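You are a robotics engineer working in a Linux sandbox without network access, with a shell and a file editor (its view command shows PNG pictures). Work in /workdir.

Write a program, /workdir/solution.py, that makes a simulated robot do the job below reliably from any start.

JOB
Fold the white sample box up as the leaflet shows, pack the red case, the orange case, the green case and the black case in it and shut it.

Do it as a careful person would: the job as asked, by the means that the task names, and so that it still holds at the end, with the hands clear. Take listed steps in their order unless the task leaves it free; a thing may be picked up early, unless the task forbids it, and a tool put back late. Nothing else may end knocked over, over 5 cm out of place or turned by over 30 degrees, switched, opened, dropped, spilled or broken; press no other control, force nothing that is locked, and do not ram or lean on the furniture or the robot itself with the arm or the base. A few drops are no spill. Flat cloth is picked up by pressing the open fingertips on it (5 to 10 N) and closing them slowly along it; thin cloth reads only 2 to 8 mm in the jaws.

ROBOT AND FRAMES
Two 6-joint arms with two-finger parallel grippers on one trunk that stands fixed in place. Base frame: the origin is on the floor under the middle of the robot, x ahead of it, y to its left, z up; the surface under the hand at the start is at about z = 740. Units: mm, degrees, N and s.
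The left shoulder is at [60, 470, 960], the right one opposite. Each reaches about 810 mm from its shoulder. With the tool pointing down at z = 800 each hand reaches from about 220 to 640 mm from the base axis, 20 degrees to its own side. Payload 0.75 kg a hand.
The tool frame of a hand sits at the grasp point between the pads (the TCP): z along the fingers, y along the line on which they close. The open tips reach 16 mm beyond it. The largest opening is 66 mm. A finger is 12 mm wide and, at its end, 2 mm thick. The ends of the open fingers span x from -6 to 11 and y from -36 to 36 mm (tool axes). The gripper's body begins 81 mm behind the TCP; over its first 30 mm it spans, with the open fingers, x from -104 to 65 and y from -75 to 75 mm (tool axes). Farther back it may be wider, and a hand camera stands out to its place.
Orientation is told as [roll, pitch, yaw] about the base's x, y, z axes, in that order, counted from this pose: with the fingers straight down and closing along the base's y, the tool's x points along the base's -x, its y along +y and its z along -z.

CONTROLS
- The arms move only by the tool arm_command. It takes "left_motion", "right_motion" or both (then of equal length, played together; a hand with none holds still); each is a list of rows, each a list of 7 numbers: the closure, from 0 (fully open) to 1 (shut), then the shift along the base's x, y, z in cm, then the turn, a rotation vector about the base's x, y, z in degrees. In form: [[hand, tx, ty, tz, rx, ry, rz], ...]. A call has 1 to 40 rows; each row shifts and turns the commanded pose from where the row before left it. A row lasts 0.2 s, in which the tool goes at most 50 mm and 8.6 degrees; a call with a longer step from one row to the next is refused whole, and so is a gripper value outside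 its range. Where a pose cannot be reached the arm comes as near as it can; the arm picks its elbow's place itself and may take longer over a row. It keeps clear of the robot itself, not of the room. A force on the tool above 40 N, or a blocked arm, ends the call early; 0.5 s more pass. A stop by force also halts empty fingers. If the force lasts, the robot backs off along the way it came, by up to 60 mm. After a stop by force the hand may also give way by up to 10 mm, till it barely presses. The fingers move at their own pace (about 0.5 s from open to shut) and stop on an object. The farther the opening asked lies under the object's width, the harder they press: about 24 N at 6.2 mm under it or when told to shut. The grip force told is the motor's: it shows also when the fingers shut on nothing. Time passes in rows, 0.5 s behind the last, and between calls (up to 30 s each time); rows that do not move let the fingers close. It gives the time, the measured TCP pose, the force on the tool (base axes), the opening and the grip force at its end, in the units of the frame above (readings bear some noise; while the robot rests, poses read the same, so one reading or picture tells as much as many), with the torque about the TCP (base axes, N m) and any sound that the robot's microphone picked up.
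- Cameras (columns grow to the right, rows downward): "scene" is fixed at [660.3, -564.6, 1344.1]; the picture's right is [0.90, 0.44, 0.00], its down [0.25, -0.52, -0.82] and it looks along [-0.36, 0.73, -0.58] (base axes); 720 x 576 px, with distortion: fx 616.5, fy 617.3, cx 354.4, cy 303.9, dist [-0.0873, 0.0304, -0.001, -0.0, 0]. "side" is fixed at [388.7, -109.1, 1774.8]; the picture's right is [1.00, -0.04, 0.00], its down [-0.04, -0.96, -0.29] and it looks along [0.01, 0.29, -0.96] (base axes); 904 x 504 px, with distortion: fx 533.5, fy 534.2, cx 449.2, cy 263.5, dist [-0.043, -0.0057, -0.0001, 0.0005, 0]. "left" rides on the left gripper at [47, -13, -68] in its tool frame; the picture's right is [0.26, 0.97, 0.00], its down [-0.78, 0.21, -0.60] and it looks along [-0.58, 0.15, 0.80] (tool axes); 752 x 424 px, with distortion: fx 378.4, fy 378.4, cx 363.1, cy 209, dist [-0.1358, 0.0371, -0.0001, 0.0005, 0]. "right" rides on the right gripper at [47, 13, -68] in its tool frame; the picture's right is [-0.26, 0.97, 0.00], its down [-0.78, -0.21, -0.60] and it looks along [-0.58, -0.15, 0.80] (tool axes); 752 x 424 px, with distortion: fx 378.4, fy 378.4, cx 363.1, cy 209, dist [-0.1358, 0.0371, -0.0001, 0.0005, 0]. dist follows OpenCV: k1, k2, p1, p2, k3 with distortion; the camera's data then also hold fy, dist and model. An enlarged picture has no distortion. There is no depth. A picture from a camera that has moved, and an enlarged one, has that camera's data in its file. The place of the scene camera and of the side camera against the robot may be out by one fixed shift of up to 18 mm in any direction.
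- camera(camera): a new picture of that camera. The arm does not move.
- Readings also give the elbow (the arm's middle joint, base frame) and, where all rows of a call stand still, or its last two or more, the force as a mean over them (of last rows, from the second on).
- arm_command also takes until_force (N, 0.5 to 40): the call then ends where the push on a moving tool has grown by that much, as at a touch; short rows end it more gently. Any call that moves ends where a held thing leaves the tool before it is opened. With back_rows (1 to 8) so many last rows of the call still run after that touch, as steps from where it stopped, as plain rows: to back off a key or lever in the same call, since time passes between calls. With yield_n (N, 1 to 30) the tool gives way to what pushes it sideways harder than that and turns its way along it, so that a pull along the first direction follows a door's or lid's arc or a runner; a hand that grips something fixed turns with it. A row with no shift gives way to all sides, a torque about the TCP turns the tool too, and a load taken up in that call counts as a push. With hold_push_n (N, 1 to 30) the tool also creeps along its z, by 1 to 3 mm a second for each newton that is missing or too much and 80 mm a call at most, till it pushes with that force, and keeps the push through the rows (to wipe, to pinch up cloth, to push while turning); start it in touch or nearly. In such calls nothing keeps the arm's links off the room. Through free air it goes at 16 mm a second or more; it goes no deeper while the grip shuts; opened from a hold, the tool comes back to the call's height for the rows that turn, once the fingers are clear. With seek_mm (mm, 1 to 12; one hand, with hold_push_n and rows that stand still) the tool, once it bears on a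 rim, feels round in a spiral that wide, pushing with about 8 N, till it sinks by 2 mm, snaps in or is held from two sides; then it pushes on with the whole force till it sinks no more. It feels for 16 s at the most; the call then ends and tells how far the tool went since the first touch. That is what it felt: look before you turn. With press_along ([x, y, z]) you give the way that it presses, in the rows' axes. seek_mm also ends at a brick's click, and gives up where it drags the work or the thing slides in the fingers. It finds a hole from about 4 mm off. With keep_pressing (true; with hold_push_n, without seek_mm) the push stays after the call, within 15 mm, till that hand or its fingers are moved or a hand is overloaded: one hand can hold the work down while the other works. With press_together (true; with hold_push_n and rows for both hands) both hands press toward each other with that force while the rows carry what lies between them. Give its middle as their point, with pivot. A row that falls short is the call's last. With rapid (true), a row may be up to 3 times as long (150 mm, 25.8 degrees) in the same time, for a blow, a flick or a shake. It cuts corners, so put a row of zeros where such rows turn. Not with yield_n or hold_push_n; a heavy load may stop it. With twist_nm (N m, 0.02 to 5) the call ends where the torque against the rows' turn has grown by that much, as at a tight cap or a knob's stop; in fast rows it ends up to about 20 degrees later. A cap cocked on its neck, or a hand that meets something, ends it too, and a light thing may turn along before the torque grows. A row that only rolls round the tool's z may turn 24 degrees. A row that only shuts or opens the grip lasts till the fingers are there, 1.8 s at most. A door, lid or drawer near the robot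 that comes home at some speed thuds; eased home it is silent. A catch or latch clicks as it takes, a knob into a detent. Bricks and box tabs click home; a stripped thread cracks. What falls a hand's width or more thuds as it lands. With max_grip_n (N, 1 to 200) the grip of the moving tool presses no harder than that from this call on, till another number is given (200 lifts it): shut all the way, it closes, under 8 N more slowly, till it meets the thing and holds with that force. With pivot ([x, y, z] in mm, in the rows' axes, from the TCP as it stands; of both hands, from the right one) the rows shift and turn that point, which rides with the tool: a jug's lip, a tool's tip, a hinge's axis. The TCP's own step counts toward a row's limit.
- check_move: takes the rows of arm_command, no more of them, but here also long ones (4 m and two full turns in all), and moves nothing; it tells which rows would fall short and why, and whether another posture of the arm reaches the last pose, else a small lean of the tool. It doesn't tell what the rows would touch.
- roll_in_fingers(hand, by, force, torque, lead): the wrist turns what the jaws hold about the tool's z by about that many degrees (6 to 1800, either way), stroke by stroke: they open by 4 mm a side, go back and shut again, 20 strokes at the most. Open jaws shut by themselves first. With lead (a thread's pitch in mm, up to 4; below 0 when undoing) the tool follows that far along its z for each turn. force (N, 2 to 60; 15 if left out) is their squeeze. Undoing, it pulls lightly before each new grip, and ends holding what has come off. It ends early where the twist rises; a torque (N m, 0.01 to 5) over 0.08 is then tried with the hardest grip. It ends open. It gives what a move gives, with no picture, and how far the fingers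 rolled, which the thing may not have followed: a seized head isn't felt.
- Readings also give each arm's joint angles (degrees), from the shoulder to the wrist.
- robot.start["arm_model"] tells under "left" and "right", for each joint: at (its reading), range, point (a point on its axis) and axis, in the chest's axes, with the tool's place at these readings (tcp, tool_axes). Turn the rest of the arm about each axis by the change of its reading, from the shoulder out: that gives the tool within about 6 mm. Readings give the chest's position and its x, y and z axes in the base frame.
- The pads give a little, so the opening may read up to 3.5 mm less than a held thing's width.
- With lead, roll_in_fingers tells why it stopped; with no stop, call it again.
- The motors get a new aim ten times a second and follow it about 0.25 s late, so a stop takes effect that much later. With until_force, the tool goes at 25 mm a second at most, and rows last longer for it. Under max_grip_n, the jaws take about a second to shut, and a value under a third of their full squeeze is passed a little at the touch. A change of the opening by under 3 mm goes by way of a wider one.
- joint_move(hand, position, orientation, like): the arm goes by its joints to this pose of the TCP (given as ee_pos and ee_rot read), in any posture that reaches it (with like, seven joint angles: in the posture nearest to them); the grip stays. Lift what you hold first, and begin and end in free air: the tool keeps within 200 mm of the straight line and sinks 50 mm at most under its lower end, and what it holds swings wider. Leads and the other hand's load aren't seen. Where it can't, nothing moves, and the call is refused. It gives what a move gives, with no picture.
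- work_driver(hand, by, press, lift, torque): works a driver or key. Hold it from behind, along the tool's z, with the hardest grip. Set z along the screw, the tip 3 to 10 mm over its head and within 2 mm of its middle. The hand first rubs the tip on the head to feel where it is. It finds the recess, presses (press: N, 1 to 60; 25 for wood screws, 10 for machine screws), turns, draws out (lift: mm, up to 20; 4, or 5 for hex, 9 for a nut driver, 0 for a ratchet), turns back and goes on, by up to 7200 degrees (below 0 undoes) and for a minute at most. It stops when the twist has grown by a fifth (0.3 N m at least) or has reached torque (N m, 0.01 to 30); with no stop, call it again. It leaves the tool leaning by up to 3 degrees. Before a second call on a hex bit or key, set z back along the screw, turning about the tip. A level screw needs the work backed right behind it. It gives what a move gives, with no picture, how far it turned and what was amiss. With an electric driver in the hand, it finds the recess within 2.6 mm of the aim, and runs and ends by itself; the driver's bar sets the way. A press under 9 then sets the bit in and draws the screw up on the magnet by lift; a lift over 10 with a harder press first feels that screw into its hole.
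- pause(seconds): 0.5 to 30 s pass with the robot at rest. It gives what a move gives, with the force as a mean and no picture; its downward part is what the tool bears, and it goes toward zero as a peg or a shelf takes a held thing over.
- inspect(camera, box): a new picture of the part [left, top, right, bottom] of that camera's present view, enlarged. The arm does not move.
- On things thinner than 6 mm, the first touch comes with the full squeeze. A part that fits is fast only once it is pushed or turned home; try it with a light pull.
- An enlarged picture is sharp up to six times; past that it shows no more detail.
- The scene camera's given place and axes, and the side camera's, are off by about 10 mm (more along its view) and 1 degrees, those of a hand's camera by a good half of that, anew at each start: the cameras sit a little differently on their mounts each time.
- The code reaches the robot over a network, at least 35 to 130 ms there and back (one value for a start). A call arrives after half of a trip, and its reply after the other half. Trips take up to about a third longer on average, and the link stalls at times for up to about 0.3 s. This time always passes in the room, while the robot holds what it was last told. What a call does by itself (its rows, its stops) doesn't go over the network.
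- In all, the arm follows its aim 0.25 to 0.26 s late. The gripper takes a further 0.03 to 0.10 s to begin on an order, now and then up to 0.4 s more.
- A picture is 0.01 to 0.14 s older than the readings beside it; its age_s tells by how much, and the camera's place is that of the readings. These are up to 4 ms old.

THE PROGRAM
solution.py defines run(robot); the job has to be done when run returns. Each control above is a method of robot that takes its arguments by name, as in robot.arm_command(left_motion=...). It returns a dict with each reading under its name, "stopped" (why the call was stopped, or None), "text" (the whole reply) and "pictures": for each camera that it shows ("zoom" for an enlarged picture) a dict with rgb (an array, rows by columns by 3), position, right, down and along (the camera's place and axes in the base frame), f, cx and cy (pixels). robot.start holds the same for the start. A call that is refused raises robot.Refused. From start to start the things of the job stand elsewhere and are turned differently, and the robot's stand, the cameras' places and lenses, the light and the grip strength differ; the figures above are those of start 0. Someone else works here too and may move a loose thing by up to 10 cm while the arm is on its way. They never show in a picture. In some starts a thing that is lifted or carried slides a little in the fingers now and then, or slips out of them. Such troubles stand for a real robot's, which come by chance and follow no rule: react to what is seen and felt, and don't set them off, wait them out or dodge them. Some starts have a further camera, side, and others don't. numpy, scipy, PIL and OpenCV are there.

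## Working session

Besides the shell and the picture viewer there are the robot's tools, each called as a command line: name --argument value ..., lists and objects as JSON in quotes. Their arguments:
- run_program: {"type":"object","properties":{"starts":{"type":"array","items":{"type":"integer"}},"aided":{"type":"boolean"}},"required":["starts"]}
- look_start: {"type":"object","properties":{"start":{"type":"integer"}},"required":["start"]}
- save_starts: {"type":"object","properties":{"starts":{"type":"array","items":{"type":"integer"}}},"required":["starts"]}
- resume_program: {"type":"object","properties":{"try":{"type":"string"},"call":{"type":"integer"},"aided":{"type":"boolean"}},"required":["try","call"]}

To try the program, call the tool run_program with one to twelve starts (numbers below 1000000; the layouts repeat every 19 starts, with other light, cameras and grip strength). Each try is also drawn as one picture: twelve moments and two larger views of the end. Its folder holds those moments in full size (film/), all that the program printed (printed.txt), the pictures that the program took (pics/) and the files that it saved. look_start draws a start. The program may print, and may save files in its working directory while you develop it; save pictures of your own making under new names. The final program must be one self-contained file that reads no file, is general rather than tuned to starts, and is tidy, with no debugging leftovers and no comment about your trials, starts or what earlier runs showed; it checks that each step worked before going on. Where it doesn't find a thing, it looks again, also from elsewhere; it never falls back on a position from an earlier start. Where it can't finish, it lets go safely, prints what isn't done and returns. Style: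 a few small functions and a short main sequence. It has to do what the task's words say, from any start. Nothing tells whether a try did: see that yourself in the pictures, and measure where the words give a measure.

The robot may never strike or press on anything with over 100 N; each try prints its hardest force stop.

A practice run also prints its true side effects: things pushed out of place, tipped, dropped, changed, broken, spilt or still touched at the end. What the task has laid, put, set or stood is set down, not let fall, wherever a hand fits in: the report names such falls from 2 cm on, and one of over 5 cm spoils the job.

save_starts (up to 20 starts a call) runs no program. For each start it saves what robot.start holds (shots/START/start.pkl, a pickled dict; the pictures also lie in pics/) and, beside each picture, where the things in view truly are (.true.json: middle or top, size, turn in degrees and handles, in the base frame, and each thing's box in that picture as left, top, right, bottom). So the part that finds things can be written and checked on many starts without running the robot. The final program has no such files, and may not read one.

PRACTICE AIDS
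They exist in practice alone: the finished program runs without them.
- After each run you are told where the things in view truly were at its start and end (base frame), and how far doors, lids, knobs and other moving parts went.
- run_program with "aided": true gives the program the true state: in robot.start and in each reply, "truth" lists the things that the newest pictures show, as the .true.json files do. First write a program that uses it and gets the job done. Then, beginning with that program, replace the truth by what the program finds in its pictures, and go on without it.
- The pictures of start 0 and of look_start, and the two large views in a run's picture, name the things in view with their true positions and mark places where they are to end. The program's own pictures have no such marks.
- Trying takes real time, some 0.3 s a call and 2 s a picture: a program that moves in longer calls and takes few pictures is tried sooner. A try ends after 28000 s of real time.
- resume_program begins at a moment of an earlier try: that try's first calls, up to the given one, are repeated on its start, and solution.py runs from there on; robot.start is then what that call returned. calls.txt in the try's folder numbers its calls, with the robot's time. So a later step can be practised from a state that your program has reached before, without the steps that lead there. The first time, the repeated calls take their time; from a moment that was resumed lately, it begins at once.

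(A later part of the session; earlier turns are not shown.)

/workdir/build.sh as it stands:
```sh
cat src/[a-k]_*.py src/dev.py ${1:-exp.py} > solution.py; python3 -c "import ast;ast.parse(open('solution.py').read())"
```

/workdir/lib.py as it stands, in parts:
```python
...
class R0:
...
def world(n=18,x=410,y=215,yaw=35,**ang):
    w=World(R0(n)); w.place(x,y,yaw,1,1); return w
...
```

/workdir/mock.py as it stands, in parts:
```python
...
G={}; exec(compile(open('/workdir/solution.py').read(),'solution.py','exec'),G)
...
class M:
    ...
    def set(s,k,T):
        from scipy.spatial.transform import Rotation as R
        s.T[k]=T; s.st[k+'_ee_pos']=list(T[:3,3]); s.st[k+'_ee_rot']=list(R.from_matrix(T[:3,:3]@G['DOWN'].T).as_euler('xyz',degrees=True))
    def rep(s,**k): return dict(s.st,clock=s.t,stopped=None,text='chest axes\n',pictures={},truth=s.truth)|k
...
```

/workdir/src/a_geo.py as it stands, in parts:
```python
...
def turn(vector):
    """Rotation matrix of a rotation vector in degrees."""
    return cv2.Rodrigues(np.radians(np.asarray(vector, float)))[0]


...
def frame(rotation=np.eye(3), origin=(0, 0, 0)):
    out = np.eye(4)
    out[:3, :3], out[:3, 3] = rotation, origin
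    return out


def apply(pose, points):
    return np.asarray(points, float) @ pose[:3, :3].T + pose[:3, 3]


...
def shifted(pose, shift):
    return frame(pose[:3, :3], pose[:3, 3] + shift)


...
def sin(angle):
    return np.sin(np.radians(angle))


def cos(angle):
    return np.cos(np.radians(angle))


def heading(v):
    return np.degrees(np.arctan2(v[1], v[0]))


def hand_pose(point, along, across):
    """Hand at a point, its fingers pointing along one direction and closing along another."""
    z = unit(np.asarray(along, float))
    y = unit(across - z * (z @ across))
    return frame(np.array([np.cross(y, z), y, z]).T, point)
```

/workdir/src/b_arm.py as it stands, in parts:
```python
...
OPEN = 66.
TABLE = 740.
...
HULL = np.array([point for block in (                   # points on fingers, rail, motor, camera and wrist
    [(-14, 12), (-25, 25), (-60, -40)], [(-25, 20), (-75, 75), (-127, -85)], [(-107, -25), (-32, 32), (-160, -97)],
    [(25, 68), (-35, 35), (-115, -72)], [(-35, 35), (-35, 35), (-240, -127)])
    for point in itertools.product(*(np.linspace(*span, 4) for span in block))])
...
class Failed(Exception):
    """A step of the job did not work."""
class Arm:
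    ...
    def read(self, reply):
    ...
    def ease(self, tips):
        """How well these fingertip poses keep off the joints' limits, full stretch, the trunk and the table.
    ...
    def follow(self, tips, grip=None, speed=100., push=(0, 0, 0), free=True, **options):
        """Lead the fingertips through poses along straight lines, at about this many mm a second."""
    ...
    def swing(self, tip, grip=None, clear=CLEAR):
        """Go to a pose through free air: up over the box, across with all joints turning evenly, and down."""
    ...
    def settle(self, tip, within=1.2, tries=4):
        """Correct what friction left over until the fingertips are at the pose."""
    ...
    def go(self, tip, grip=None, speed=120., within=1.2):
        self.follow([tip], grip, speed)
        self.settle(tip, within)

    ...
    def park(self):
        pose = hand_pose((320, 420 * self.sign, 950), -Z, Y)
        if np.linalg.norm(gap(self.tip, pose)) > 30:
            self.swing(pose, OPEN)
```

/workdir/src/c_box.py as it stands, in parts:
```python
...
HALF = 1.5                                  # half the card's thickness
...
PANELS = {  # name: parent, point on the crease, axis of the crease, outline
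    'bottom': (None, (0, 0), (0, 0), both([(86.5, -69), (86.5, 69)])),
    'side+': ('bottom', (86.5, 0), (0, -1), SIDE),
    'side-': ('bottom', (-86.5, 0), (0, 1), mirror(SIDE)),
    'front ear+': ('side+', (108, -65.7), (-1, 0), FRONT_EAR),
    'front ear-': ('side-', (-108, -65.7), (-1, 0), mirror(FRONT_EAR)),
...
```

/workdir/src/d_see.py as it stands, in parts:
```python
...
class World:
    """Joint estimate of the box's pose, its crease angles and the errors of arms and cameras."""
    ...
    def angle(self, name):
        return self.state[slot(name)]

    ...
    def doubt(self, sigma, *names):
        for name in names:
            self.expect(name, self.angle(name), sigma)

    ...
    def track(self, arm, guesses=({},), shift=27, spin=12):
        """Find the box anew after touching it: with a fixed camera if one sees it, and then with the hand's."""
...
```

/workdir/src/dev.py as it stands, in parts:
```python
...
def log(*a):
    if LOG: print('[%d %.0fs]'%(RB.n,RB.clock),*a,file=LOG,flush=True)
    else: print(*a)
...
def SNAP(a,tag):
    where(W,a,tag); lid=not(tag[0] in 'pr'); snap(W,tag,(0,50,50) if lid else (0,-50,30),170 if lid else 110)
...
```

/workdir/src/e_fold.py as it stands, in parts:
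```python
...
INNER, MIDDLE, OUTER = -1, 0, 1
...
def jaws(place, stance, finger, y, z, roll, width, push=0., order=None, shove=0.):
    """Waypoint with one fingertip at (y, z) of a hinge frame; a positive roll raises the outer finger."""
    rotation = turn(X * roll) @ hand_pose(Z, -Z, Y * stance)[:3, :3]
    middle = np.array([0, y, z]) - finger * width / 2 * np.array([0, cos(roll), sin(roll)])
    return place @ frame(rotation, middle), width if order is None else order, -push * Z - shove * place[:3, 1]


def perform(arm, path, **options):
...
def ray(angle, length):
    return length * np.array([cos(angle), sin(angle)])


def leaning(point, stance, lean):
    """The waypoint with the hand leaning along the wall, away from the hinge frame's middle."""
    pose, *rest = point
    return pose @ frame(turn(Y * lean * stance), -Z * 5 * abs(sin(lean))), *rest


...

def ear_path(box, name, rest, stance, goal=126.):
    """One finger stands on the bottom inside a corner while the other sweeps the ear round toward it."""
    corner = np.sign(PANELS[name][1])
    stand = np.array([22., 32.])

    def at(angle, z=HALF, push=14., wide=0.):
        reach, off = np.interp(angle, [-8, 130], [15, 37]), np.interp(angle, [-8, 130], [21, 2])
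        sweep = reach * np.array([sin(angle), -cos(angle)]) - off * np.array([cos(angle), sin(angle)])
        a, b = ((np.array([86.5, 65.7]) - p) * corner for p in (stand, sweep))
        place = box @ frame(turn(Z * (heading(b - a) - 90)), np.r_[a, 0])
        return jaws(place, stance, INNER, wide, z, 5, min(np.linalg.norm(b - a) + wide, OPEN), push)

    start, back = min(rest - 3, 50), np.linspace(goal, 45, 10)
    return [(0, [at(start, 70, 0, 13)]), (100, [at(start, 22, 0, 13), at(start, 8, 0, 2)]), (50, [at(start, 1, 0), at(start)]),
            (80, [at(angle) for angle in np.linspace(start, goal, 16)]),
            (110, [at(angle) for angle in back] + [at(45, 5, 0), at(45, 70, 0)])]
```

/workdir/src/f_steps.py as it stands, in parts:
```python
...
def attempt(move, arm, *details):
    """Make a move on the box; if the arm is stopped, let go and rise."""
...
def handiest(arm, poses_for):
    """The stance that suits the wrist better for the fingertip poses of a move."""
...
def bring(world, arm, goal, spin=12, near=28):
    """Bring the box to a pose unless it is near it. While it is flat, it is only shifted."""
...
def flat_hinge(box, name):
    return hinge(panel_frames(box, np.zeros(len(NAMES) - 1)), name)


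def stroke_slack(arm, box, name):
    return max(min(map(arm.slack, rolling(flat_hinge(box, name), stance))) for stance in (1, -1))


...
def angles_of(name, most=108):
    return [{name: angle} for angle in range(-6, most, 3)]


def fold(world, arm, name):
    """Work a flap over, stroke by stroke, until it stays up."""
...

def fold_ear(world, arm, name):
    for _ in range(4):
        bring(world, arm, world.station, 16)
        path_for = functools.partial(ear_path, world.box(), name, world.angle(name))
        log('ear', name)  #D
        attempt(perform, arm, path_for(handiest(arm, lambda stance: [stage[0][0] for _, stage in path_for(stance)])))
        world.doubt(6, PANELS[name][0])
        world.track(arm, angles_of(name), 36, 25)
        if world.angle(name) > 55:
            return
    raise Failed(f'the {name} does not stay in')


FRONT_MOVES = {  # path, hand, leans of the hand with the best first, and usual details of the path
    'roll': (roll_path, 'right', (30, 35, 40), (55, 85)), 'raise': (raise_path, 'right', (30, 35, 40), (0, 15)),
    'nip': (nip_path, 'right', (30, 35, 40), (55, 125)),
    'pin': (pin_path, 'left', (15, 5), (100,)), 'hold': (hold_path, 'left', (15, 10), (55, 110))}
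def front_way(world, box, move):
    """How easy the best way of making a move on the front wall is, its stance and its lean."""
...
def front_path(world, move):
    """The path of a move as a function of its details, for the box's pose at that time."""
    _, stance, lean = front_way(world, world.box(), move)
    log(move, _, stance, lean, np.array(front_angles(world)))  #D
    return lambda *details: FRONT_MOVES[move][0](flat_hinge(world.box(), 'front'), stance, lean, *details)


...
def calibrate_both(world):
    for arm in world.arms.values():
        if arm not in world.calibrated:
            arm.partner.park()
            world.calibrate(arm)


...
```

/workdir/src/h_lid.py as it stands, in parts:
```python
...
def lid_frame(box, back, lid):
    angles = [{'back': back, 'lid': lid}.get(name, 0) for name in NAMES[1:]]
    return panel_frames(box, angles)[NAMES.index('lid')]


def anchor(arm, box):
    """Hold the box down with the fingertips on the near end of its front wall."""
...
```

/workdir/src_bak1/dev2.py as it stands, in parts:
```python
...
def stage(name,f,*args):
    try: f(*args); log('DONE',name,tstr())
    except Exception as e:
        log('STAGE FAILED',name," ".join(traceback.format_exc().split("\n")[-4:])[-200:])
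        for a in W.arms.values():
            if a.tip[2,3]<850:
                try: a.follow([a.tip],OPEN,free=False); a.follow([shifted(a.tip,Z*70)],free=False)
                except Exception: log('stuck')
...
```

```bash
cd /workdir; cat src/g_pack.py src/h_lid.py src/dev.py exp.py mock.py
```

```text
# ---------------------------------------------------------------- packing
SLOTS = [(-34, -24), (34, -24), (-34, 32), (34, 32)]        # places of the cases on the box's bottom
RELEASE = 53.                                               # opening that frees a case and fits between the walls


def hold_on_case(tilt, yaw):
    """Fingertip pose on a case's sides, in the case's frame."""
    ahead = turn(Z * yaw) @ X
    return hand_pose(ahead * 7 * np.tan(np.radians(tilt)) + Z * (3 + 5 * abs(sin(tilt))),
                     ahead * sin(tilt) - Z * cos(tilt), np.cross(Z, ahead))


HOLDS = [hold_on_case(tilt, yaw + skew) for tilt, skew in
         sorted(itertools.product(range(-10, 51, 5), (0, 12, -12, 24, -24)), key=lambda way: abs(way[0]) + 2.5 * abs(way[1]))
         for yaw in (0, 90, 180, 270)]


def obstacles(world, colour):
    """Points on whatever of the box stands up, and on the other cases."""
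    square = np.array([(1, 1), (1, -1), (-1, -1), (-1, 1)]) * CASE[0] / 2
    shapes = [(pose, corners) for pose, (*_, corners) in zip(world.frames(), PANELS.values())] + \
        [(shifted(case, Z * CASE[1]), square) for name, case in world.cases.items() if name != colour]
    points = np.concatenate([apply(pose, np.array(points_along([*corners, corners[0]], 7))[:, :3] * [1, 1, 0])
                             for pose, corners in shapes])
    return points[points[:, 2] > TABLE + 9]


def fits(arm, tip, width, points):
    """Whether the hand reaches this pose from above and keeps off these points."""
    if min(arm.slack(tip), arm.slack(shifted(tip, Z * 60))) < 2:
        return False
    x, y, z = apply(np.linalg.inv(tip), np.concatenate([points, points - Z * 20, points - Z * 40])).T
    outside = [z, x - np.interp(-z, [0, 60, 97], [5, 17, 65]), -x - np.interp(-z, [0, 60, 97], [5, 28, 104]),
               abs(y) - np.interp(-z, [0, 97], [width / 2 + 1, width / 2 + 46])]
    return np.max(outside, 0).min() > 1.5


def relay_spots(world, packer, colour):
    """Clear places on the table from which the packing hand takes a case well, the handiest first."""
    box, case = outline(world.corners()), world.cases[colour][:3, 3]
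    others = [pose[:3, 3] for name, pose in world.cases.items() if name != colour]
    spots = [spot for spot in level_grid(WORKSPACE, 180, TABLE, 20.).reshape(-1, 3)
             if spot[0] > 330 and depth_in(world.table, spot) > -10 and depth_in(box, spot) < -45
             and all(np.linalg.norm(spot - other) > 85 for other in others)
             and np.linalg.norm(spot - packer.shoulder) < np.linalg.norm(case - packer.shoulder) - 25]
    carrier = min(world.arms.values(), key=lambda arm: np.linalg.norm(case - arm.shoulder))
    spots.sort(key=lambda spot: np.linalg.norm([max(np.linalg.norm(spot - arm.shoulder) - 600, 0) for arm in (packer, carrier)]) +
               .1 * np.linalg.norm(spot - case))
    return [frame(turn(Z * heading(spot - packer.shoulder)), spot) for spot in spots]


def plan_carry(world, packer, colour, slot):
    """A hand, its hold on a case and where it sets the case down: in the box, or else nearer to the packing hand."""
    case, points = world.cases[colour], obstacles(world, colour)
    holds = {arm: list(itertools.islice((hold for hold in HOLDS if fits(arm, case @ hold, OPEN, points)), 14))
             for arm in world.arms.values()}
    ways = [(packer, hold, slot) for hold in holds[packer] if -hold[2, 2] > cos(27)]
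    ways += [(arm, hold, spot) for spot in relay_spots(world, packer, colour)[:40]
             for arm in sorted(holds, key=lambda arm: np.linalg.norm(case[:3, 3] - arm.shoulder)) for hold in holds[arm][:6]]
    for arm, hold, place in ways:
        targets = [place @ frame(turn(Z * yaw)) for yaw in (0, 90, 180, 270)]
        for target in sorted(targets, key=lambda target: abs(arm.joints_for(target @ hold)[5])):
            if fits(arm, target @ hold, RELEASE, points):
                return arm, hold, target
    raise Failed(f'no hand can take the {colour} case')


def take(arm, world, colour, hold):
    """Look closely at a case from just short of it and grip it. Tells whether it is held."""
    case, short = world.cases.pop(colour), frame(origin=(25, 0, -70))
    arm.swing(case @ hold @ short, OPEN)
    found = cases_in(world, world.view(arm.side), case[:3, 3], 90, case[2, 3] + CASE[1])
    seen = next((pose for pose in found.values() if np.linalg.norm((pose - case)[:2, 3]) < 30), found.get(colour))
    log('close look', colour, None if seen is None else gap(case, seen))  #D
    if seen is None:
        return False
    shift, spin = (seen - case)[:3, 3] * [1, 1, 0], wrap(4 * gap(case, seen)[5]) / 4
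    case = frame(turn(Z * spin) @ case[:3, :3], case[:3, 3] + shift)
    if np.linalg.norm(shift) > 20 or abs(spin) > 12:
        world.cases[colour] = case
        return False
    arm.go(case @ hold @ frame(origin=-Z * 30), within=2)
    arm.follow([case @ hold], speed=60)
    arm.settle(case @ hold, 2, 1)
    log('  at', gap(case @ hold, arm.tip))  #D
    if np.linalg.norm(gap(case @ hold, arm.tip)[:3]) > 8:
        return False
    arm.follow([case @ hold], 52, free=False)
    arm.follow([case @ hold], 37, free=False)
    log('  grip', arm.width, arm.squeeze)  #D
    return holding(arm)


def holding(arm):
    return 41 < arm.width < 62 and arm.squeeze > 8


def put(arm, pose):
    """Carry a case low over the walls and set it down. Tells whether it stayed in the hand till then."""
    arm.swing(shifted(pose, Z * 55), clear=TABLE + 66)
    if not holding(arm):
        return False
    arm.follow([shifted(pose, Z * 22)])
    arm.settle(shifted(pose, Z * 22), 1.5, 2)
    arm.follow([shifted(pose, -Z)], speed=50, free=False)
    log('  put', arm.width, arm.squeeze, gap(pose, arm.tip)[:3])  #D
    kept = holding(arm)
    arm.follow([shifted(pose, -Z)], max(RELEASE, arm.width + 6), free=False)
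    arm.follow([shifted(pose, Z * 70)], free=False)
    return kept


def in_box(world, case):
    return (abs(apply(np.linalg.inv(world.box()), case[:3, 3])[:2]) < (80, 62)).all()


def note_cases(world, view, *where):
    for colour, case in cases_in(world, view, *where).items():
        world.cases = {name: pose for name, pose in world.cases.items() if np.linalg.norm((pose - case)[:2, 3]) > 35}
        world.cases[colour] = shifted(case, Z * 2 * HALF * in_box(world, case))


def seek(world, packer, colour):
    """Look for a case in the box, and then all over the table."""
    packer.partner.park()
    world.track(packer)
    world.aim(packer, world.state[:3], 260)
    note_cases(world, world.view(packer.side), world.state[:3], 240)
    views = outlooks(world)
    while colour not in world.cases:
        view = next(views, None)
        if view is None:
            raise Failed(f'the {colour} case was not found')
        note_cases(world, view)


def pack_case(world, packer, colour):
    for _ in range(9):
        if colour not in world.cases:
            seek(world, packer, colour)
        if in_box(world, world.cases[colour]):
            return
        slots = [world.box() @ frame(origin=(*slot, HALF)) for slot in SLOTS]
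        slot = max(slots, key=lambda slot: min(50, *(np.linalg.norm((slot - case)[:2, 3]) for case in world.cases.values())))
        arm, hold, target = plan_carry(world, packer, colour, slot)
        log('carry', colour, arm.side, world.cases[colour][:2, 3], 'tilt %.0f' % np.degrees(np.arccos(-hold[2, 2])), target[:2, 3])  #D
        arm.partner.park()
        if arm not in world.calibrated:
            world.calibrate(arm)
        if not (attempt(take, arm, world, colour, hold) and attempt(put, arm, target @ hold)):
            arm.retreat()
        elif not in_box(world, target):
            world.cases[colour] = target
    raise Failed(f'the {colour} case is not packed')


# ---------------------------------------------------------------- the lid
def lid_frame(box, back, lid):
    angles = [{'back': back, 'lid': lid}.get(name, 0) for name in NAMES[1:]]
    return panel_frames(box, angles)[NAMES.index('lid')]


def anchor(arm, box):
    """Hold the box down with the fingertips on the near end of its front wall."""
    near = np.sign(apply(np.linalg.inv(box), arm.shoulder)[0])
    pose = box @ hand_pose((64 * near, -65.7, 48), (-near, 0, -1), Y * -near)
    arm.swing(shifted(pose, Z * 40), 6)
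    arm.go(shifted(pose, Z * 9), within=2)
    arm.follow([pose, pose], speed=40, push=[0 * Z, -11 * Z])


def lift_lid(arm, box):
    """Pinch a wing and raise the lid, so that it stays clear of the table."""
    def poses(x, side):
        return [box @ hand_pose(apply(lid_frame(np.eye(4), .75 * angle, .25 * angle), (81.8 * x, 190, 15)),
                                (0, sin(.85 * angle - 33), -cos(.85 * angle - 33)), X * side) for angle in range(0, 61, 10)]

    path = max((poses(x, side) for x in (1, -1) for side in (1, -1)),
               key=lambda path: min(8, *map(arm.slack, path)) - .02 * abs(arm.joints_for(path[0])[5]))
    arm.swing(shifted(path[0], Z * 45), 24)
    arm.follow(path[:1])
    arm.follow(path[:1], 0)
    arm.follow(path[1:], speed=90, free=False)
    SNAP(arm, 'lift')  #D
    arm.follow(path[-1:], 20, free=False)
    arm.follow([path[-1] @ frame(origin=-Z * 45)], free=False)


def shut_path(arm, box):
    """One finger gets under the raised lid and leads it over and down: the way there, over, and home."""
    near = np.sign(apply(np.linalg.inv(box), arm.shoulder)[0])

    def at(stance, back, lid, reach, lean, off=0., push=0.):
        point = apply(lid_frame(np.eye(4), back, lid), (0, 112.1 + reach, -HALF - off))
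        return jaws(box @ frame(origin=X * -15 * near), stance, OUTER, *point[1:], -lean, OPEN, push)

    stance = handiest(arm, lambda stance: [at(stance, 20, 5, 120, 45)[0], at(stance, 90, 90, 95, 30)[0]])
    there = [at(stance, 25, 0, 165, 45, 5), at(stance, 6, 0, 150, 45), at(stance, 8, 0, 112, 45)]
    over = [at(stance, back, lid, reach, 45) for back, lid, reach in
            ((18, 6, 108), (30, 15, 104), (45, 25, 100), (60, 35, 100), (72, 45, 100), (80, 55, 100), (83, 65, 100))]
    home = [at(stance, 82, 75, 100, 40), at(stance, 82, 85, 100, 35), at(stance, 85, 90, 100, 32), at(stance, 90, 90, 100, 30),
            at(stance, 90, 90, 102, 30, push=12)]
    return there, over, home


def shut(arm, world, helper):
    box = world.box()
    anchor(helper, box)
    SNAP(helper, 'anchor')  #D
    lift_lid(arm, box)
    there, over, home = shut_path(arm, box)
    arm.swing(there[0][0], OPEN, TABLE + 170)
    SNAP(arm, 'there')  #D
    perform(arm, [(90, there[1:] + over[:2])])
    SNAP(arm, 'o2')  #D
    perform(arm, [(90, over[2:5])])
    SNAP(arm, 'o5')  #D
    perform(arm, [(90, over[5:])])
    SNAP(arm, 'o7')  #D
    helper.follow([helper.tip @ frame(origin=-Z * 10), helper.tip @ frame(origin=-Z * 70)], free=False)
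    helper.park()
    for k, point in enumerate(home):
        perform(arm, [(40, [point])])
        SNAP(arm, 'h%d' % k)  #D
    arm.robot.pause(seconds=4)
    arm.follow([shifted(arm.tip, Z * 90)], free=False)
    SNAP(arm, 'up')  #D


def close_lid(world, packer):
    closer = world.arms['left' if cos(world.state[5]) > 0 else 'right']
    helper = closer.partner
    packer.partner.park()
    world.station = frame(turn(Z * (90 - 70 * closer.sign)), (490, 40 * closer.sign, TABLE + HALF))
    bring(world, packer, world.station)
    for arm in (helper, closer):
        if arm not in world.calibrated:
            arm.partner.park()
            world.calibrate(arm)
    helper.park()
    for name in ('wing+', 'wing-', 'flap'):
        fold(world, closer, name)
    bring(world, closer, world.station)
    shut(closer, world, helper)
    closer.park()
    SNAP(closer, 'end')  #D


def run(robot):
    world = World(robot)
    WORLD(world)  #D
    arm = survey(world)
    fold_tray(world, arm)
    for colour in COLOURS:
        pack_case(world, arm, colour)
    close_lid(world, arm)


# ---- development harness
import pickle, sys, time, os, traceback
np.set_printoptions(precision=1, suppress=True, linewidth=220)
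TRUE={'right side':'side+','left side':'side-','right front ear':'front ear+','left front ear':'front ear-','right back ear':'back ear+','left back ear':'back ear-','front wall':'front','wall top':'rim','inner wall':'inner','back wall':'back','lid':'lid','right lid wing':'wing+','left lid wing':'wing-','lid flap':'flap'}
SHORT=dict(zip(NAMES,'B s+ s- fe+ fe- be+ be- F rim in bk lid w+ w- flap'.split()))
class Rob:
    def __init__(s,r): s.r=r; s.n=0; s.start=r.start; s.Refused=r.Refused; s.last=r.start; s.truth=r.start.get('truth'); s.clock=0; s.trace=[]
    def __getattr__(s,k):
        def f(**kw):
            s.n+=1; r=getattr(s.r,k)(**kw); s.last=r; s.clock=r.get('clock',s.clock)
            if r.get('pictures'): s.truth=r.get('truth')
            if k=='arm_command':
                extra=[' '.join(l for l in r['text'].split('chest axes')[-1].split('\n')[1:] if not l.startswith('stops so far'))]
                if extra and extra[0].strip(): log('   !!',extra[0].strip()[:300])
            return r
        return f
RB=None; LOG=None
def log(*a):
    if LOG: print('[%d %.0fs]'%(RB.n,RB.clock),*a,file=LOG,flush=True)
    else: print(*a)
def truth_angles():
    return {TRUE[t['name'][17:]]:t['now'] for t in RB.truth or [] if t['name'][17:] in TRUE}
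def truth_box():
    for t in RB.truth or []:
        if t['name']=='white sample box': return t
def tstr():
    b=truth_box(); a=truth_angles()
    return ('T(%d %d %d y%d t%d) '%(*b['centre'],b['yaw'],b['tilt']) if b else '')+' '.join('%s=%.0f'%(SHORT[k],a[k]) for k in NAMES if k in a and abs(a[k])>.7)
def overlay(w,view,state):
    im=view.picture['rgb'][...,::-1].copy(); C=w.camera(view.name,view.picture,state)
    for u in project(view.picture,C,box_edges(w.frames(state),C)[1]):
        if abs(u).max()<3000: cv2.circle(im,(int(u[0]*8),int(u[1]*8)),8,(0,0,255),-1,cv2.LINE_AA,3)
    return im
def DEBUG(w,view,state,share):
    global LASTLOOK
    LASTLOOK=view,state,share
    if RB is None: return
    t=truth_angles(); bad=' '.join('%s~%.0f'%(SHORT[k],state[slot(k)]) for k in t if abs(state[slot(k)]-t[k])>5)
    log('look',view.name,'%.2f'%share,'E(%.0f %.0f y%.0f)'%tuple(state[[0,1,5]]),bad,'|',tstr())
    os.makedirs('dbg',exist_ok=True); cv2.imwrite('dbg/%03d_%s.jpg'%(RB.n,view.name),overlay(w,view,state))
    if share<=SURE or bad: pickle.dump((w.state,w.cov,view.name,view.picture),open('dbg/%03d.pkl'%RB.n,'wb'))
def where(w,a,tag=''):
    B=np.linalg.inv(w.box()); log(tag,'tip',apply(B,a.tip[:3,3]),'err',B[:3,:3]@gap(a.true_tool(a.goal)@TIP,a.tip)[:3],'f',a.force.round(),'w',a.width,a.squeeze)
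def snap(w,tag='',centre=(0,-40,30),r=110):
    v=w.view('scene',apply(w.box(),[centre]),r); os.makedirs('dbg',exist_ok=True); cv2.imwrite('dbg/%03d_z%s.jpg'%(RB.n,tag),v.picture['rgb'][...,::-1]); T=list(RB.truth or [])
    if 'side' in w.misses:
        v=w.view('side',apply(w.box(),[centre]),r); cv2.imwrite('dbg/%03d_y%s.jpg'%(RB.n,tag),v.picture['rgb'][...,::-1]); RB.truth=T+list(RB.truth or [])
    log('snap',tag,tstr())
def variant():
    m=re.search(r'start(\d+)',os.getcwd()); return int(m[1])//19 if m else 0
def PAINTS(f):
    global LASTP
    LASTP=f
def WORLD(w):
    global W
    W=w
def SNAP(a,tag):
    where(W,a,tag); lid=not(tag[0] in 'pr'); snap(W,tag,(0,50,50) if lid else (0,-50,30),170 if lid else 110)
_track=World.track
def cheat_track(w,arm,guesses=({},),shift=27,spin=12):
    try: _track(w,arm,guesses,shift,spin); lost=False
    except Failed:
        if not RB.start.get('truth'): raise
        lost=True
    if not RB.start.get('truth'): return
    t=truth_angles(); b=truth_box()
    def wrong(): return [k for k in t if abs(t[k]-w.angle(k))>(9 if k not in('rim','inner') and 'ear' not in k else 16)]
    if lost or wrong() or not b or np.linalg.norm(b['centre'][:2]-w.state[:2])>14:
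        RB.camera(camera='scene'); t=t|truth_angles(); b=truth_box() or b; log('CHEAT','lost'*lost,wrong(),tstr())
        if lost or np.linalg.norm(b['centre'][:2]-w.state[:2])>14: w.place(*b['centre'][:2],b['yaw'])
        for k in (t if lost else wrong()): w.expect(k,t[k],2)
        w.loosen(3,1.5); w.aim(arm,w.state[:3],250); w.look(w.view(arm.side),widest=20)
World.track=cheat_track
if 'run' in globals(): job=run
def run(robot):
    global RB,LOG
    RB=Rob(robot); LOG=open('log.txt','w')
    try: job(RB); log('END')
    except Exception: log("ERR "+" ".join(traceback.format_exc().split("\n")[-7:])[-500:])
def PLAY(arm,speed,points,tag,cuts):
    i=0
    for j in [c for c in cuts if c<len(points)]+[len(points)]:
        perform(arm,[(speed,points[i:j])]); i=j; SNAP(arm,'%s%d'%(tag,j))
def MODE(k,bent):
    m={0:('roll','nip','held','nip'),1:('held','nip','roll','nip')}.get(variant()%4,('part','nip','held','roll'))[k%4]
    return 'part' if m=='nip' and bent<55 else m
def CAP(count):
    m=re.search(r'start(\d+)',os.getcwd()); return 0 if count%2 else (6,8,10)[int(m[1])%3 if m else 0]
def CHEAT(w):
    if not RB.start.get('truth'): return
    T=RB.truth; RB.camera(camera='scene'); t=truth_angles(); bad=[k for k in t if abs(t[k]-w.angle(k))>12]
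    for k in bad: w.expect(k,t[k],3)
    if bad: log('CHEAT',bad,tstr())
"""Kinematic dry run of solution.py, to catch Python errors: python3 mock.py START"""
import sys,os,pickle,copy,numpy as np,cv2
n=int(sys.argv[1]); S=pickle.load(open('/workdir/shots/%d/start.pkl'%n,'rb')); os.makedirs('/tmp/mock%d'%n,exist_ok=True); os.chdir('/tmp/mock%d'%n)
G={}; exec(compile(open('/workdir/solution.py').read(),'solution.py','exec'),G)
import json
class M:
    class Refused(Exception): pass
    def __init__(s):
        s.start=copy.copy(S); s.st={k:v for k,v in S.items() if k!='pictures'}; s.t=0; s.T={}
        s.truth=json.load(open('/workdir/shots/%d/pics/000_scene.true.json'%n))['things']; s.start['truth']=s.truth
        if len(sys.argv)>2:
            d=pickle.load(open('/workdir/runs/'+sys.argv[2],'rb'))
            for k in('left','right'): s.set(k,d['arms'][k]['aim'])
            s.start.update(s.st)
        for k in('left','right'):
            r,p,y=s.st[k+'_ee_rot']; t=G['turn']; s.T[k]=G['frame'](t(G['Z']*y)@t(G['Y']*p)@t(G['X']*r)@G['DOWN'],s.st[k+'_ee_pos'])
    def set(s,k,T):
        from scipy.spatial.transform import Rotation as R
        s.T[k]=T; s.st[k+'_ee_pos']=list(T[:3,3]); s.st[k+'_ee_rot']=list(R.from_matrix(T[:3,:3]@G['DOWN'].T).as_euler('xyz',degrees=True))
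    def rep(s,**k): return dict(s.st,clock=s.t,stopped=None,text='chest axes\n',pictures={},truth=s.truth)|k
    def arm_command(s,**kw):
        for k in('left','right'):
            rows=kw.get(k+'_motion')
            if rows:
                assert 1<=len(rows)<=40; T=s.T[k]
                for r in rows:
                    assert 0<=r[0]<=1 and np.linalg.norm(r[1:4])<=5 and np.linalg.norm(r[4:])<=8.6 and np.isfinite(r).all(),r
                    T=G['advance'](T,np.r_[np.array(r[1:4])*10,r[4:]])
                s.set(k,T); s.st[k+'_gripper_width']=min(66*(1-rows[-1][0])+3,66); s.st[k+'_gripper_force']=10.; m=len(rows)
        s.t+=.2*m+.6; return s.rep()
    def pause(s,seconds): s.t+=seconds; return s.rep()
    def camera(s,camera): return s.rep(pictures={camera:S['pictures'].get(camera,S['pictures']['scene'])})
    def inspect(s,camera,box): return s.rep(pictures={'zoom':S['pictures']['scene']})
W=G['World']; look0=W.look; cases0=G['cases_in']; cnt={}
def look(s,view,guesses=({},),shift=0,spin=0,widest=14):
    if shift>200: return look0(s,view,guesses,shift,spin,widest)
    g=guesses[0]
    if len(g)==3: g=guesses[-1]; [s.expect(k,90,1) for k in ('side+','side-','front ear+','front ear-')]
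    elif g: k=list(g)[0]; a=s.angle(k); g={k:69 if 'ear' in k else min([x for x in (25,37,67,86,95) if x>a]+[95]) if k!='front' else a+25}
    for a,b in g.items(): s.expect(a,b,2)
    return True
W.look=look; W.track=G['_track']; TR={}
def cases(w,view,centre=None,reach=560,top=0):
    if not TR: TR.update(cases0(w,G['View']('scene',S['pictures']['scene']))|cases0(w,G['View']('side',S['pictures']['side'])))
    return dict(TR)
G['cases_in']=cases; put0=G['put']; take0=G['take']; CUR=[]
def take(arm,w,c,hold): CUR[:]=c,hold; return take0(arm,w,c,hold)
def put(arm,pose): TR[CUR[0]]=pose@np.linalg.inv(CUR[1]); return put0(arm,pose)
G['take'],G['put']=take,put; G['holding']=lambda a:True; G['RIM_STRIP']=None; G['snap']=lambda *a:0; G['DEBUG']=lambda *a:0
G['run'](M()); L=open('log.txt').read().split('\n'); import re; print('\n'.join(l[:300] for l in L if re.search(os.environ.get('G','ERR|FAIL|END|carry'),l)))
```

```bash
cd /workdir; python3 - <<'E'
s=open('mock.py').read()
s=s.replace("    def pause(s,seconds)","""    def joint_move(s,hand,position,orientation,like):
        r,p,y=orientation; t=G['turn']; s.set(hand,G['frame'](t(G['Z']*y)@t(G['Y']*p)@t(G['X']*r)@G['DOWN'],position)); return s.rep()
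    def pause(s,seconds)""")
open('mock.py','w').write(s)
E
sh build.sh; (G='ERR|FAIL|END|MODE' python3 mock.py 2 & G='ERR|FAIL|END|MODE' python3 mock.py 13 & wait); nproc
```

```text
[167 352s] MODE raise
[453 828s] END
[164 332s] MODE raise
[463 838s] END
2
```

```bash
cd /workdir; cat t7.py lib.py
```

```text
from t6 import *
import time
for n in range(19):
    w=World(R0(n)); th=things(n); b=[t for t in th if t['name']=='white sample box'][0]; w.place(*b['centre'][:2],b['yaw'])
    w.cases={i:frame(turn(Z*t['yaw']),np.r_[t['centre'][:2],TABLE]) for i,t in enumerate(th) if t['name']=='case'}
    L,R=w.arms.values(); s1=choose_station(w,L); w.place(*s1[:2,3],b['yaw'])
    for k in NAMES[1:]: w.expect(k,80 if 'side' in k else 66 if 'ear' in k else 15*(k=='rim'),1)
    t=time.time(); s2=front_station(w); t=time.time()-t; cr=crowding(w,footprint(w),s2,FINGER_PLACES[2:]); w.place(*s2[:2,3],heading(s2[:,0]))
    W_={m:front_way(w,s2,m) for m in FRONT_MOVES}; path=lambda m,*d:[p[0] for p in FRONT_MOVES[m][0](flat_hinge(s2,'front'),*W_[m][1:],*(d or FRONT_MOVES[m][3]))]
    P={m:path(m) for m in W_}; P['near']=path('pin',48)
    def clr(a,b): return min(np.linalg.norm(apply(P[a][-1],HULL)[:,None]-apply(p,HULL),axis=2).min() for p in P[b])
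    print(n,s1[:2,3],b['yaw'],'->',s2[:2,3],'%.0f'%heading(s2[:,0]),'crowd %.0f'%cr,' '.join('%s%s'%(m,np.array(v).round(1)) for m,v in W_.items()),'near %.0f'%L.ease(P['near']),'clear %.0f %.0f %.0f %.0f'%(clr('near','raise'),clr('pin','roll'),clr('pin','nip'),clr('hold','roll')),'%.1fs'%t)
import sys,os,pickle,numpy as np,cv2,glob
src=''.join(open(f).read() for f in sorted(glob.glob('/workdir/src/[a-k]_*.py'))+['/workdir/src/dev.py'])
exec(compile(src,'src','exec'))
class R0:
    def __init__(s,n): s.start=pickle.load(open('/workdir/shots/%d/start.pkl'%n,'rb'))
def world(n=18,x=410,y=215,yaw=35,**ang):
    w=World(R0(n)); w.place(x,y,yaw,1,1); return w
def qs(a,path):
    Q=np.array([a.joints_for(p[0]) for st in path for p in st[1]]); return Q.min(0),Q.max(0)
```

```bash
cd /workdir; python3 - <<'E'
s=open('src/e_fold.py').read()
i=s.index('def ear_path')
s=s[:i]+'''def anchor_path(place, stance, lean):
    """The fingers come down over the front wall, pinch it and hold the box down."""
    return [leaning(jaws(place @ frame(origin=X * 45), stance, MIDDLE, -3.3, z, 0, width, push, order), stance, lean)
            for z, width, order, push in ((90, 34, 34, 0), (28, 34, 34, 0), (28, 10, 0, 0), (28, 10, 0, 7))]


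EAR_SWEEPS = [  # the standing finger's place; angles of the ear, and the other finger's reach, distance and roll at each
    ((22, 32), (-8, 130), (15, 37), (21, 2), (5, 5)),
    ((59, 22), (55, 95, 125, 148), (37, 38, 38, 38), (15, 7, 5, 4), (3, 12, 24, 28))]


def ear_path(box, name, plan, start, goal, stance):
    """One finger stands on the bottom inside a corner while the other sweeps the ear round and back."""
    def at(angle, z=HALF, push=14., wide=0.):
        reach, off, roll = (np.interp(angle, angles, column) for column in columns)
        places = stand, ray(angle - 90, reach) - ray(angle, off)
        a, b = ((np.array([86.5, 65.7]) - p) * np.sign(PANELS[name][1]) for p in places)
        place = box @ frame(turn(Z * (heading(b - a) - 90)), np.r_[a, 0])
        return jaws(place, stance, INNER, wide, z, roll, min(np.linalg.norm(b - a) / cos(roll) + wide, OPEN), push)

    (stand, angles, *columns), end = plan, goal - 81
    return [(0, [at(start, 70, 0, 13)]), (100, [at(start, 22, 0, 13), at(start, 8, 0, 2)]), (50, [at(start, 1, 0), at(start)]),
            (80, [at(angle) for angle in np.linspace(start, goal, 16)] + [at(goal)] * 15 * (goal > 140)),
            (110, [at(angle) for angle in np.linspace(goal, end, 10)] + [at(end, 5, 0), at(end, 70, 0)])]


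'''
open('src/e_fold.py','w').write(s)
s=open('src/f_steps.py').read()
i=s.index('def fold_ear'); j=s.index('FRONT_MOVES = {')
s=s[:i]+'''def sweep_ear(world, arm, name, *details):
    bring(world, arm, world.station, 16)
    path_for = functools.partial(ear_path, world.box(), name, *details)
    log('ear', name, details[1:])  #D
    attempt(perform, arm, path_for(handiest(arm, lambda stance: [point[0] for _, stage in path_for(stance) for point in stage[::5]])))
    world.doubt(6, PANELS[name][0])
    world.track(arm, angles_of(name), 36, 25)


def fold_ear(world, arm, name):
    """Sweep an ear in, and then past its place so that it stays square to its wall."""
    for count in range(6):
        if count and world.angle(name) > 77 - 2 * count and far:
            return
        far = world.angle(name) > 48
        sweep_ear(world, arm, name, EAR_SWEEPS[int(far)], 55 if far else world.angle(name) - 3, (155 if 'back' in name else 149) if far else 126)
    raise Failed(f'the {name} does not stay in')


'''+s[j:]
s=s.replace("""    'nip': (nip_path, 'right', (30, 35, 40), (55, 125)),""","""    'nip': (nip_path, 'right', (30, 35, 40), (55, 125)), 'anchor': (anchor_path, 'right', (35, 40, 45), ()),""")
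open('src/f_steps.py','w').write(s)

s=open('src/h_lid.py').read()
i=s.index('def anchor'); j=s.index('def run')
s=s[:i]+'''def anchor(arm, world):
    path = front_path(world, 'anchor')()
    perform(arm, [(0, path[:1]), (80, path[1:2])])
    arm.settle(path[1][0], 2, 1)
    perform(arm, [(60, path[2:])])
    return path


def lift_path(arm, box):
    """Poses of a hand that holds a wing and raises the lid by it."""
    def poses(x, side):
        grip = hand_pose((82.5 * x, 180, 14), (0, -sin(45), -cos(45)), X * side)
        return [lid_frame(box, .92 * angle, .08 * angle) @ grip for angle in np.linspace(0, LIFT, 10)]

    return max((poses(x, side) for x in (1, -1) for side in (1, -1)), key=lambda path: min(arm.ease(path), 5) + .01 * path[0][0, 3])


LIFT = 84


def lift_lid(arm, box):
    """Pinch a wing and bend the back wall up, so that the lid stays clear of the table."""
    path = lift_path(arm, box)
    arm.swing(shifted(path[0], Z * 50), 40)
    arm.go(path[0], speed=80, within=2)
    arm.follow(path[:1], 0, free=False)
    SNAP(arm, 'l0')  #D
    arm.follow(path[1:], speed=70, free=False)
    SNAP(arm, 'lift')  #D
    arm.robot.pause(seconds=8)
    arm.follow(path[:4:-1], speed=90, free=False)
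    arm.follow(path[5:6], 36, free=False)
    arm.follow([path[5] @ frame(origin=-Z * 80)], free=False)


def shut_path(arm, box):
    """The fingertips get behind the raised lid and lead it over and down: the way there, over, and home."""
    def at(side, back, lid, reach, lean, off=0., push=0.):
        point = apply(lid_frame(np.eye(4), back, lid), (0, 112.1 + reach, -HALF - 4 - off))
        return box @ hand_pose(point, (0, -sin(lean), -cos(lean)), X * side), 36, -push * Z

    side = max((1, -1), key=lambda side: arm.ease([at(side, 12, 0, 105, 52)[0], at(side, 90, 90, 100, 20)[0]]))
    there = [at(side, 22, 0, 215, 52), at(side, 10, 0, 165, 52), at(side, 12, 0, 105, 52)]
    over = [at(side, back, lid, 103, lean) for back, lid, lean in ((30, 0, 52), (45, 5, 50), (55, 20, 48), (65, 35, 45), (75, 50, 40))]
    home = [at(side, 81, 64, 101, 35), at(side, 82, 75, 100, 30), at(side, 82, 85, 100, 25), at(side, 87, 90, 102, 20),
            at(side, 90, 90, 106, 20), at(side, 90, 90, 108, 20, -3, 12)]
    return there, over, home


def shut(arm, world, helper):
    box = world.box()
    held = anchor(helper, world)
    SNAP(helper, 'anchor')  #D
    lift_lid(arm, box)
    there, over, home = shut_path(arm, box)
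    arm.swing(there[0][0], 36, TABLE + 170)
    SNAP(arm, 'there')  #D
    perform(arm, [(90, there[1:] + over[:2])])
    SNAP(arm, 'o2')  #D
    perform(arm, [(90, over[2:])])
    SNAP(arm, 'o5')  #D
    perform(helper, [(80, held[2::-1][:2] + [(held[1][0] @ frame(origin=-Z * 90), 34, 0 * Z)])])
    helper.park()
    for k, point in enumerate(home):
        perform(arm, [(40, [point])])
        SNAP(arm, 'h%d' % k)  #D
    arm.robot.pause(seconds=10)
    arm.follow([shifted(arm.tip, Z * 90)], free=False)
    SNAP(arm, 'up')  #D


def close_lid(world):
    closer, helper = world.arms.values()
    helper.park()
    world.station = frame(turn(Z * 20), (440, 80, TABLE + HALF))
    bring(world, closer, world.station)
    calibrate_both(world)
    helper.park()
    for name in ('wing+', 'wing-', 'flap'):
        fold(world, closer, name)
    bring(world, closer, world.station, 7, 14)
    shut(closer, world, helper)
    closer.park()
    SNAP(closer, 'end')  #D


'''+s[j:].replace('close_lid(world, arm)','close_lid(world)')
open('src/h_lid.py','w').write(s)
E
cat > t12.py <<'E'
from t6 import *
w=World(R0(2)); L,R=w.arms.values()
for yaw in (10,20,30,40):
  for x,y in ((400,60),(400,100),(400,140),(440,60),(440,100),(440,140),(480,60),(480,100)):
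    b=frame(turn(Z*yaw),(x,y,TABLE+HALF)); lp=lift_path(L,b); th,ov,ho=shut_path(L,b); fw=front_way(w,b,'anchor')
    A=apply(anchor_path(flat_hinge(b,'front'),*fw[1:])[-1][0],HULL)
    clr=lambda P:min(np.linalg.norm(A[:,None]-apply(p,HULL),axis=2).min() for p in P)
    print(yaw,x,y,'lift %.1f x%.0f'%(L.ease(lp),apply(np.linalg.inv(b),lp[0][:3,3])[0]),'cam',np.sign((np.linalg.inv(b)@lp[0])[2,0]),'shut %.1f'%L.ease([p[0] for p in th+ov+ho]),'anchor',np.array(fw).round(1),'clr %.0f %.0f'%(clr(lp),clr([p[0] for p in ov])),'str',np.array([stroke_slack(L,b,n) for n in ('wing+','wing-','flap')]).round())
E
cat t6.py | head -20; python3 t12.py
```

```text
from lib import *
import json
def things(n):
    out={}
    for f in glob.glob('shots/%d/pics/*.true.json'%n):
        d=json.load(open(f)); d=d if isinstance(d,list) else d.get('things',d)
        for t in d:
            if 'centre' in t and not t['name'].startswith('white sample box ') and not t['name'].startswith('white sample box:'): out[(t['name'],tuple(t['centre']))]=t
    return list(out.values())
def blank(x,y,yaw):
    F=panel_frames(frame(turn(Z*yaw),(x,y,0)),np.zeros(14))
    return [apply(p,np.c_[o,np.zeros(len(o))])[:,:2] for p,(*_,o) in zip(F,PANELS.values())]
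def rect(t):
    return apply(frame(turn(Z*t['yaw']),t['centre']),np.array([(1,1,0),(1,-1,0),(-1,-1,0),(-1,1,0)])*np.array(t['size'])/2)[:,:2]
if __name__=='__main__':
    ims=[]
    for n in range(19):
        im=np.full((250,380,3),255,'u1'); P=lambda p:np.c_[190-np.array(p)[:,1]/4,235-np.array(p)[:,0]/4].astype('i4')
        for v in range(-600,601,200): cv2.polylines(im,[P([(0,v),(900,v)])],0,(225,225,225)); cv2.polylines(im,[P([(v+200,-700),(v+200,700)])],0,(225,225,225))
        for s in (1,-1): cv2.circle(im,tuple(P([(60,470*s)])[0].tolist()),590//4,(255,200,200))
10 400 60 lift -4.8 x-82 cam -1.0 shut 4.8 anchor [-0. -1. 35.] clr 2 65 str [18. 20. 17.]
10 400 100 lift -2.1 x83 cam 1.0 shut 4.8 anchor [-0. -1. 35.] clr 31 65 str [14. 21. 20.]
10 400 140 lift 4.9 x83 cam -1.0 shut 4.8 anchor [-0. -1. 35.] clr 28 65 str [11. 18. 22.]
10 440 60 lift 4.2 x-82 cam -1.0 shut 4.8 anchor [ 4.  1. 35.] clr 3 76 str [18. 15. 13.]
10 440 100 lift 5.0 x-82 cam -1.0 shut 4.8 anchor [ 4.  1. 35.] clr 3 76 str [14. 18. 17.]
10 440 140 lift 4.0 x-82 cam -1.0 shut 4.8 anchor [ 4.  1. 35.] clr 3 76 str [10. 19. 19.]
10 480 60 lift -2.8 x-82 cam 1.0 shut 4.8 anchor [ 4.  1. 35.] clr 4 76 str [19. 10.  8.]
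10 480 100 lift 5.2 x-82 cam -1.0 shut 4.8 anchor [ 4.  1. 35.] clr 3 76 str [15. 12. 12.]
20 400 60 lift -5.0 x-82 cam 1.0 shut -5.0 anchor [ 3.3  1.  35. ] clr 4 78 str [24. 24. 17.]
20 400 100 lift -0.3 x82 cam 1.0 shut -5.0 anchor [ 3.3  1.  35. ] clr 62 78 str [20. 21. 20.]
20 400 140 lift 5.2 x83 cam -1.0 shut -5.0 anchor [ 3.3  1.  35. ] clr 58 78 str [17. 17. 18.]
20 440 60 lift -4.5 x-82 cam 1.0 shut -1.4 anchor [ 4.  1. 35.] clr 4 76 str [24. 20. 14.]
20 440 100 lift -4.5 x-83 cam 1.0 shut -0.3 anchor [ 4.  1. 35.] clr 4 76 str [20. 22. 17.]
20 440 140 lift -1.6 x82 cam 1.0 shut 1.8 anchor [ 4.  1. 35.] clr 62 76 str [16. 21. 21.]
20 480 60 lift -11.2 x-82 cam -1.0 shut 4.8 anchor [ 4.  1. 35.] clr 3 76 str [24. 15.  9.]
20 480 100 lift 1.3 x-83 cam -1.0 shut 4.8 anchor [ 4.  1. 35.] clr 3 76 str [20. 17. 13.]
30 400 60 lift -11.2 x82 cam -1.0 shut -5.0 anchor [ 4.  1. 35.] clr 58 78 str [30. 25. 18.]
30 400 100 lift 0.9 x83 cam -1.0 shut -5.0 anchor [ 4.  1. 35.] clr 58 78 str [26. 21. 18.]
30 400 140 lift 3.9 x82 cam -1.0 shut -5.0 anchor [ 4.  1. 35.] clr 58 78 str [22. 18. 15.]
30 440 60 lift -12.1 x82 cam -1.0 shut -5.0 anchor [ 4.  1. 35.] clr 58 78 str [29. 23. 14.]
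30 440 100 lift -5.6 x-82 cam 1.0 shut -5.0 anchor [ 4.  1. 35.] clr 4 78 str [26. 24. 18.]
30 440 140 lift 0.2 x82 cam 1.0 shut -5.0 anchor [ 4.  1. 35.] clr 62 78 str [22. 21. 19.]
30 480 60 lift -12.6 x-83 cam -1.0 shut -4.3 anchor [ 4.  1. 35.] clr 3 78 str [27. 19.  9.]
30 480 100 lift -8.6 x-82 cam 1.0 shut -4.3 anchor [ 4.  1. 35.] clr 4 78 str [27. 21. 14.]
40 400 60 lift -8.5 x82 cam 1.0 shut -11.9 anchor [ 4.  1. 35.] clr 62 78 str [27. 27. 18.]
40 400 100 lift -5.0 x83 cam 1.0 shut -11.9 anchor [ 4.  1. 35.] clr 62 78 str [24. 23. 16.]
40 400 140 lift -5.0 x82 cam 1.0 shut -168.6 anchor [ 4.  1. 35.] clr 62 76 str [22. 19. 13.]
40 440 60 lift -12.2 x82 cam -1.0 shut -8.0 anchor [ 4.  1. 35.] clr 58 78 str [28. 26. 14.]
40 440 100 lift -9.0 x-82 cam 1.0 shut -8.1 anchor [ 4.  1. 35.] clr 4 78 str [28. 26. 18.]
40 440 140 lift 0.2 x83 cam 1.0 shut -6.1 anchor [ 4.  1. 35.] clr 62 78 str [26. 22. 17.]
40 480 60 lift -13.5 x-82 cam -1.0 shut -5.0 anchor [ 4.  1. 35.] clr 3 78 str [25. 23. 10.]
40 480 100 lift -11.2 x82 cam -1.0 shut -5.0 anchor [ 4.  1. 35.] clr 58 78 str [28. 25. 14.]
```

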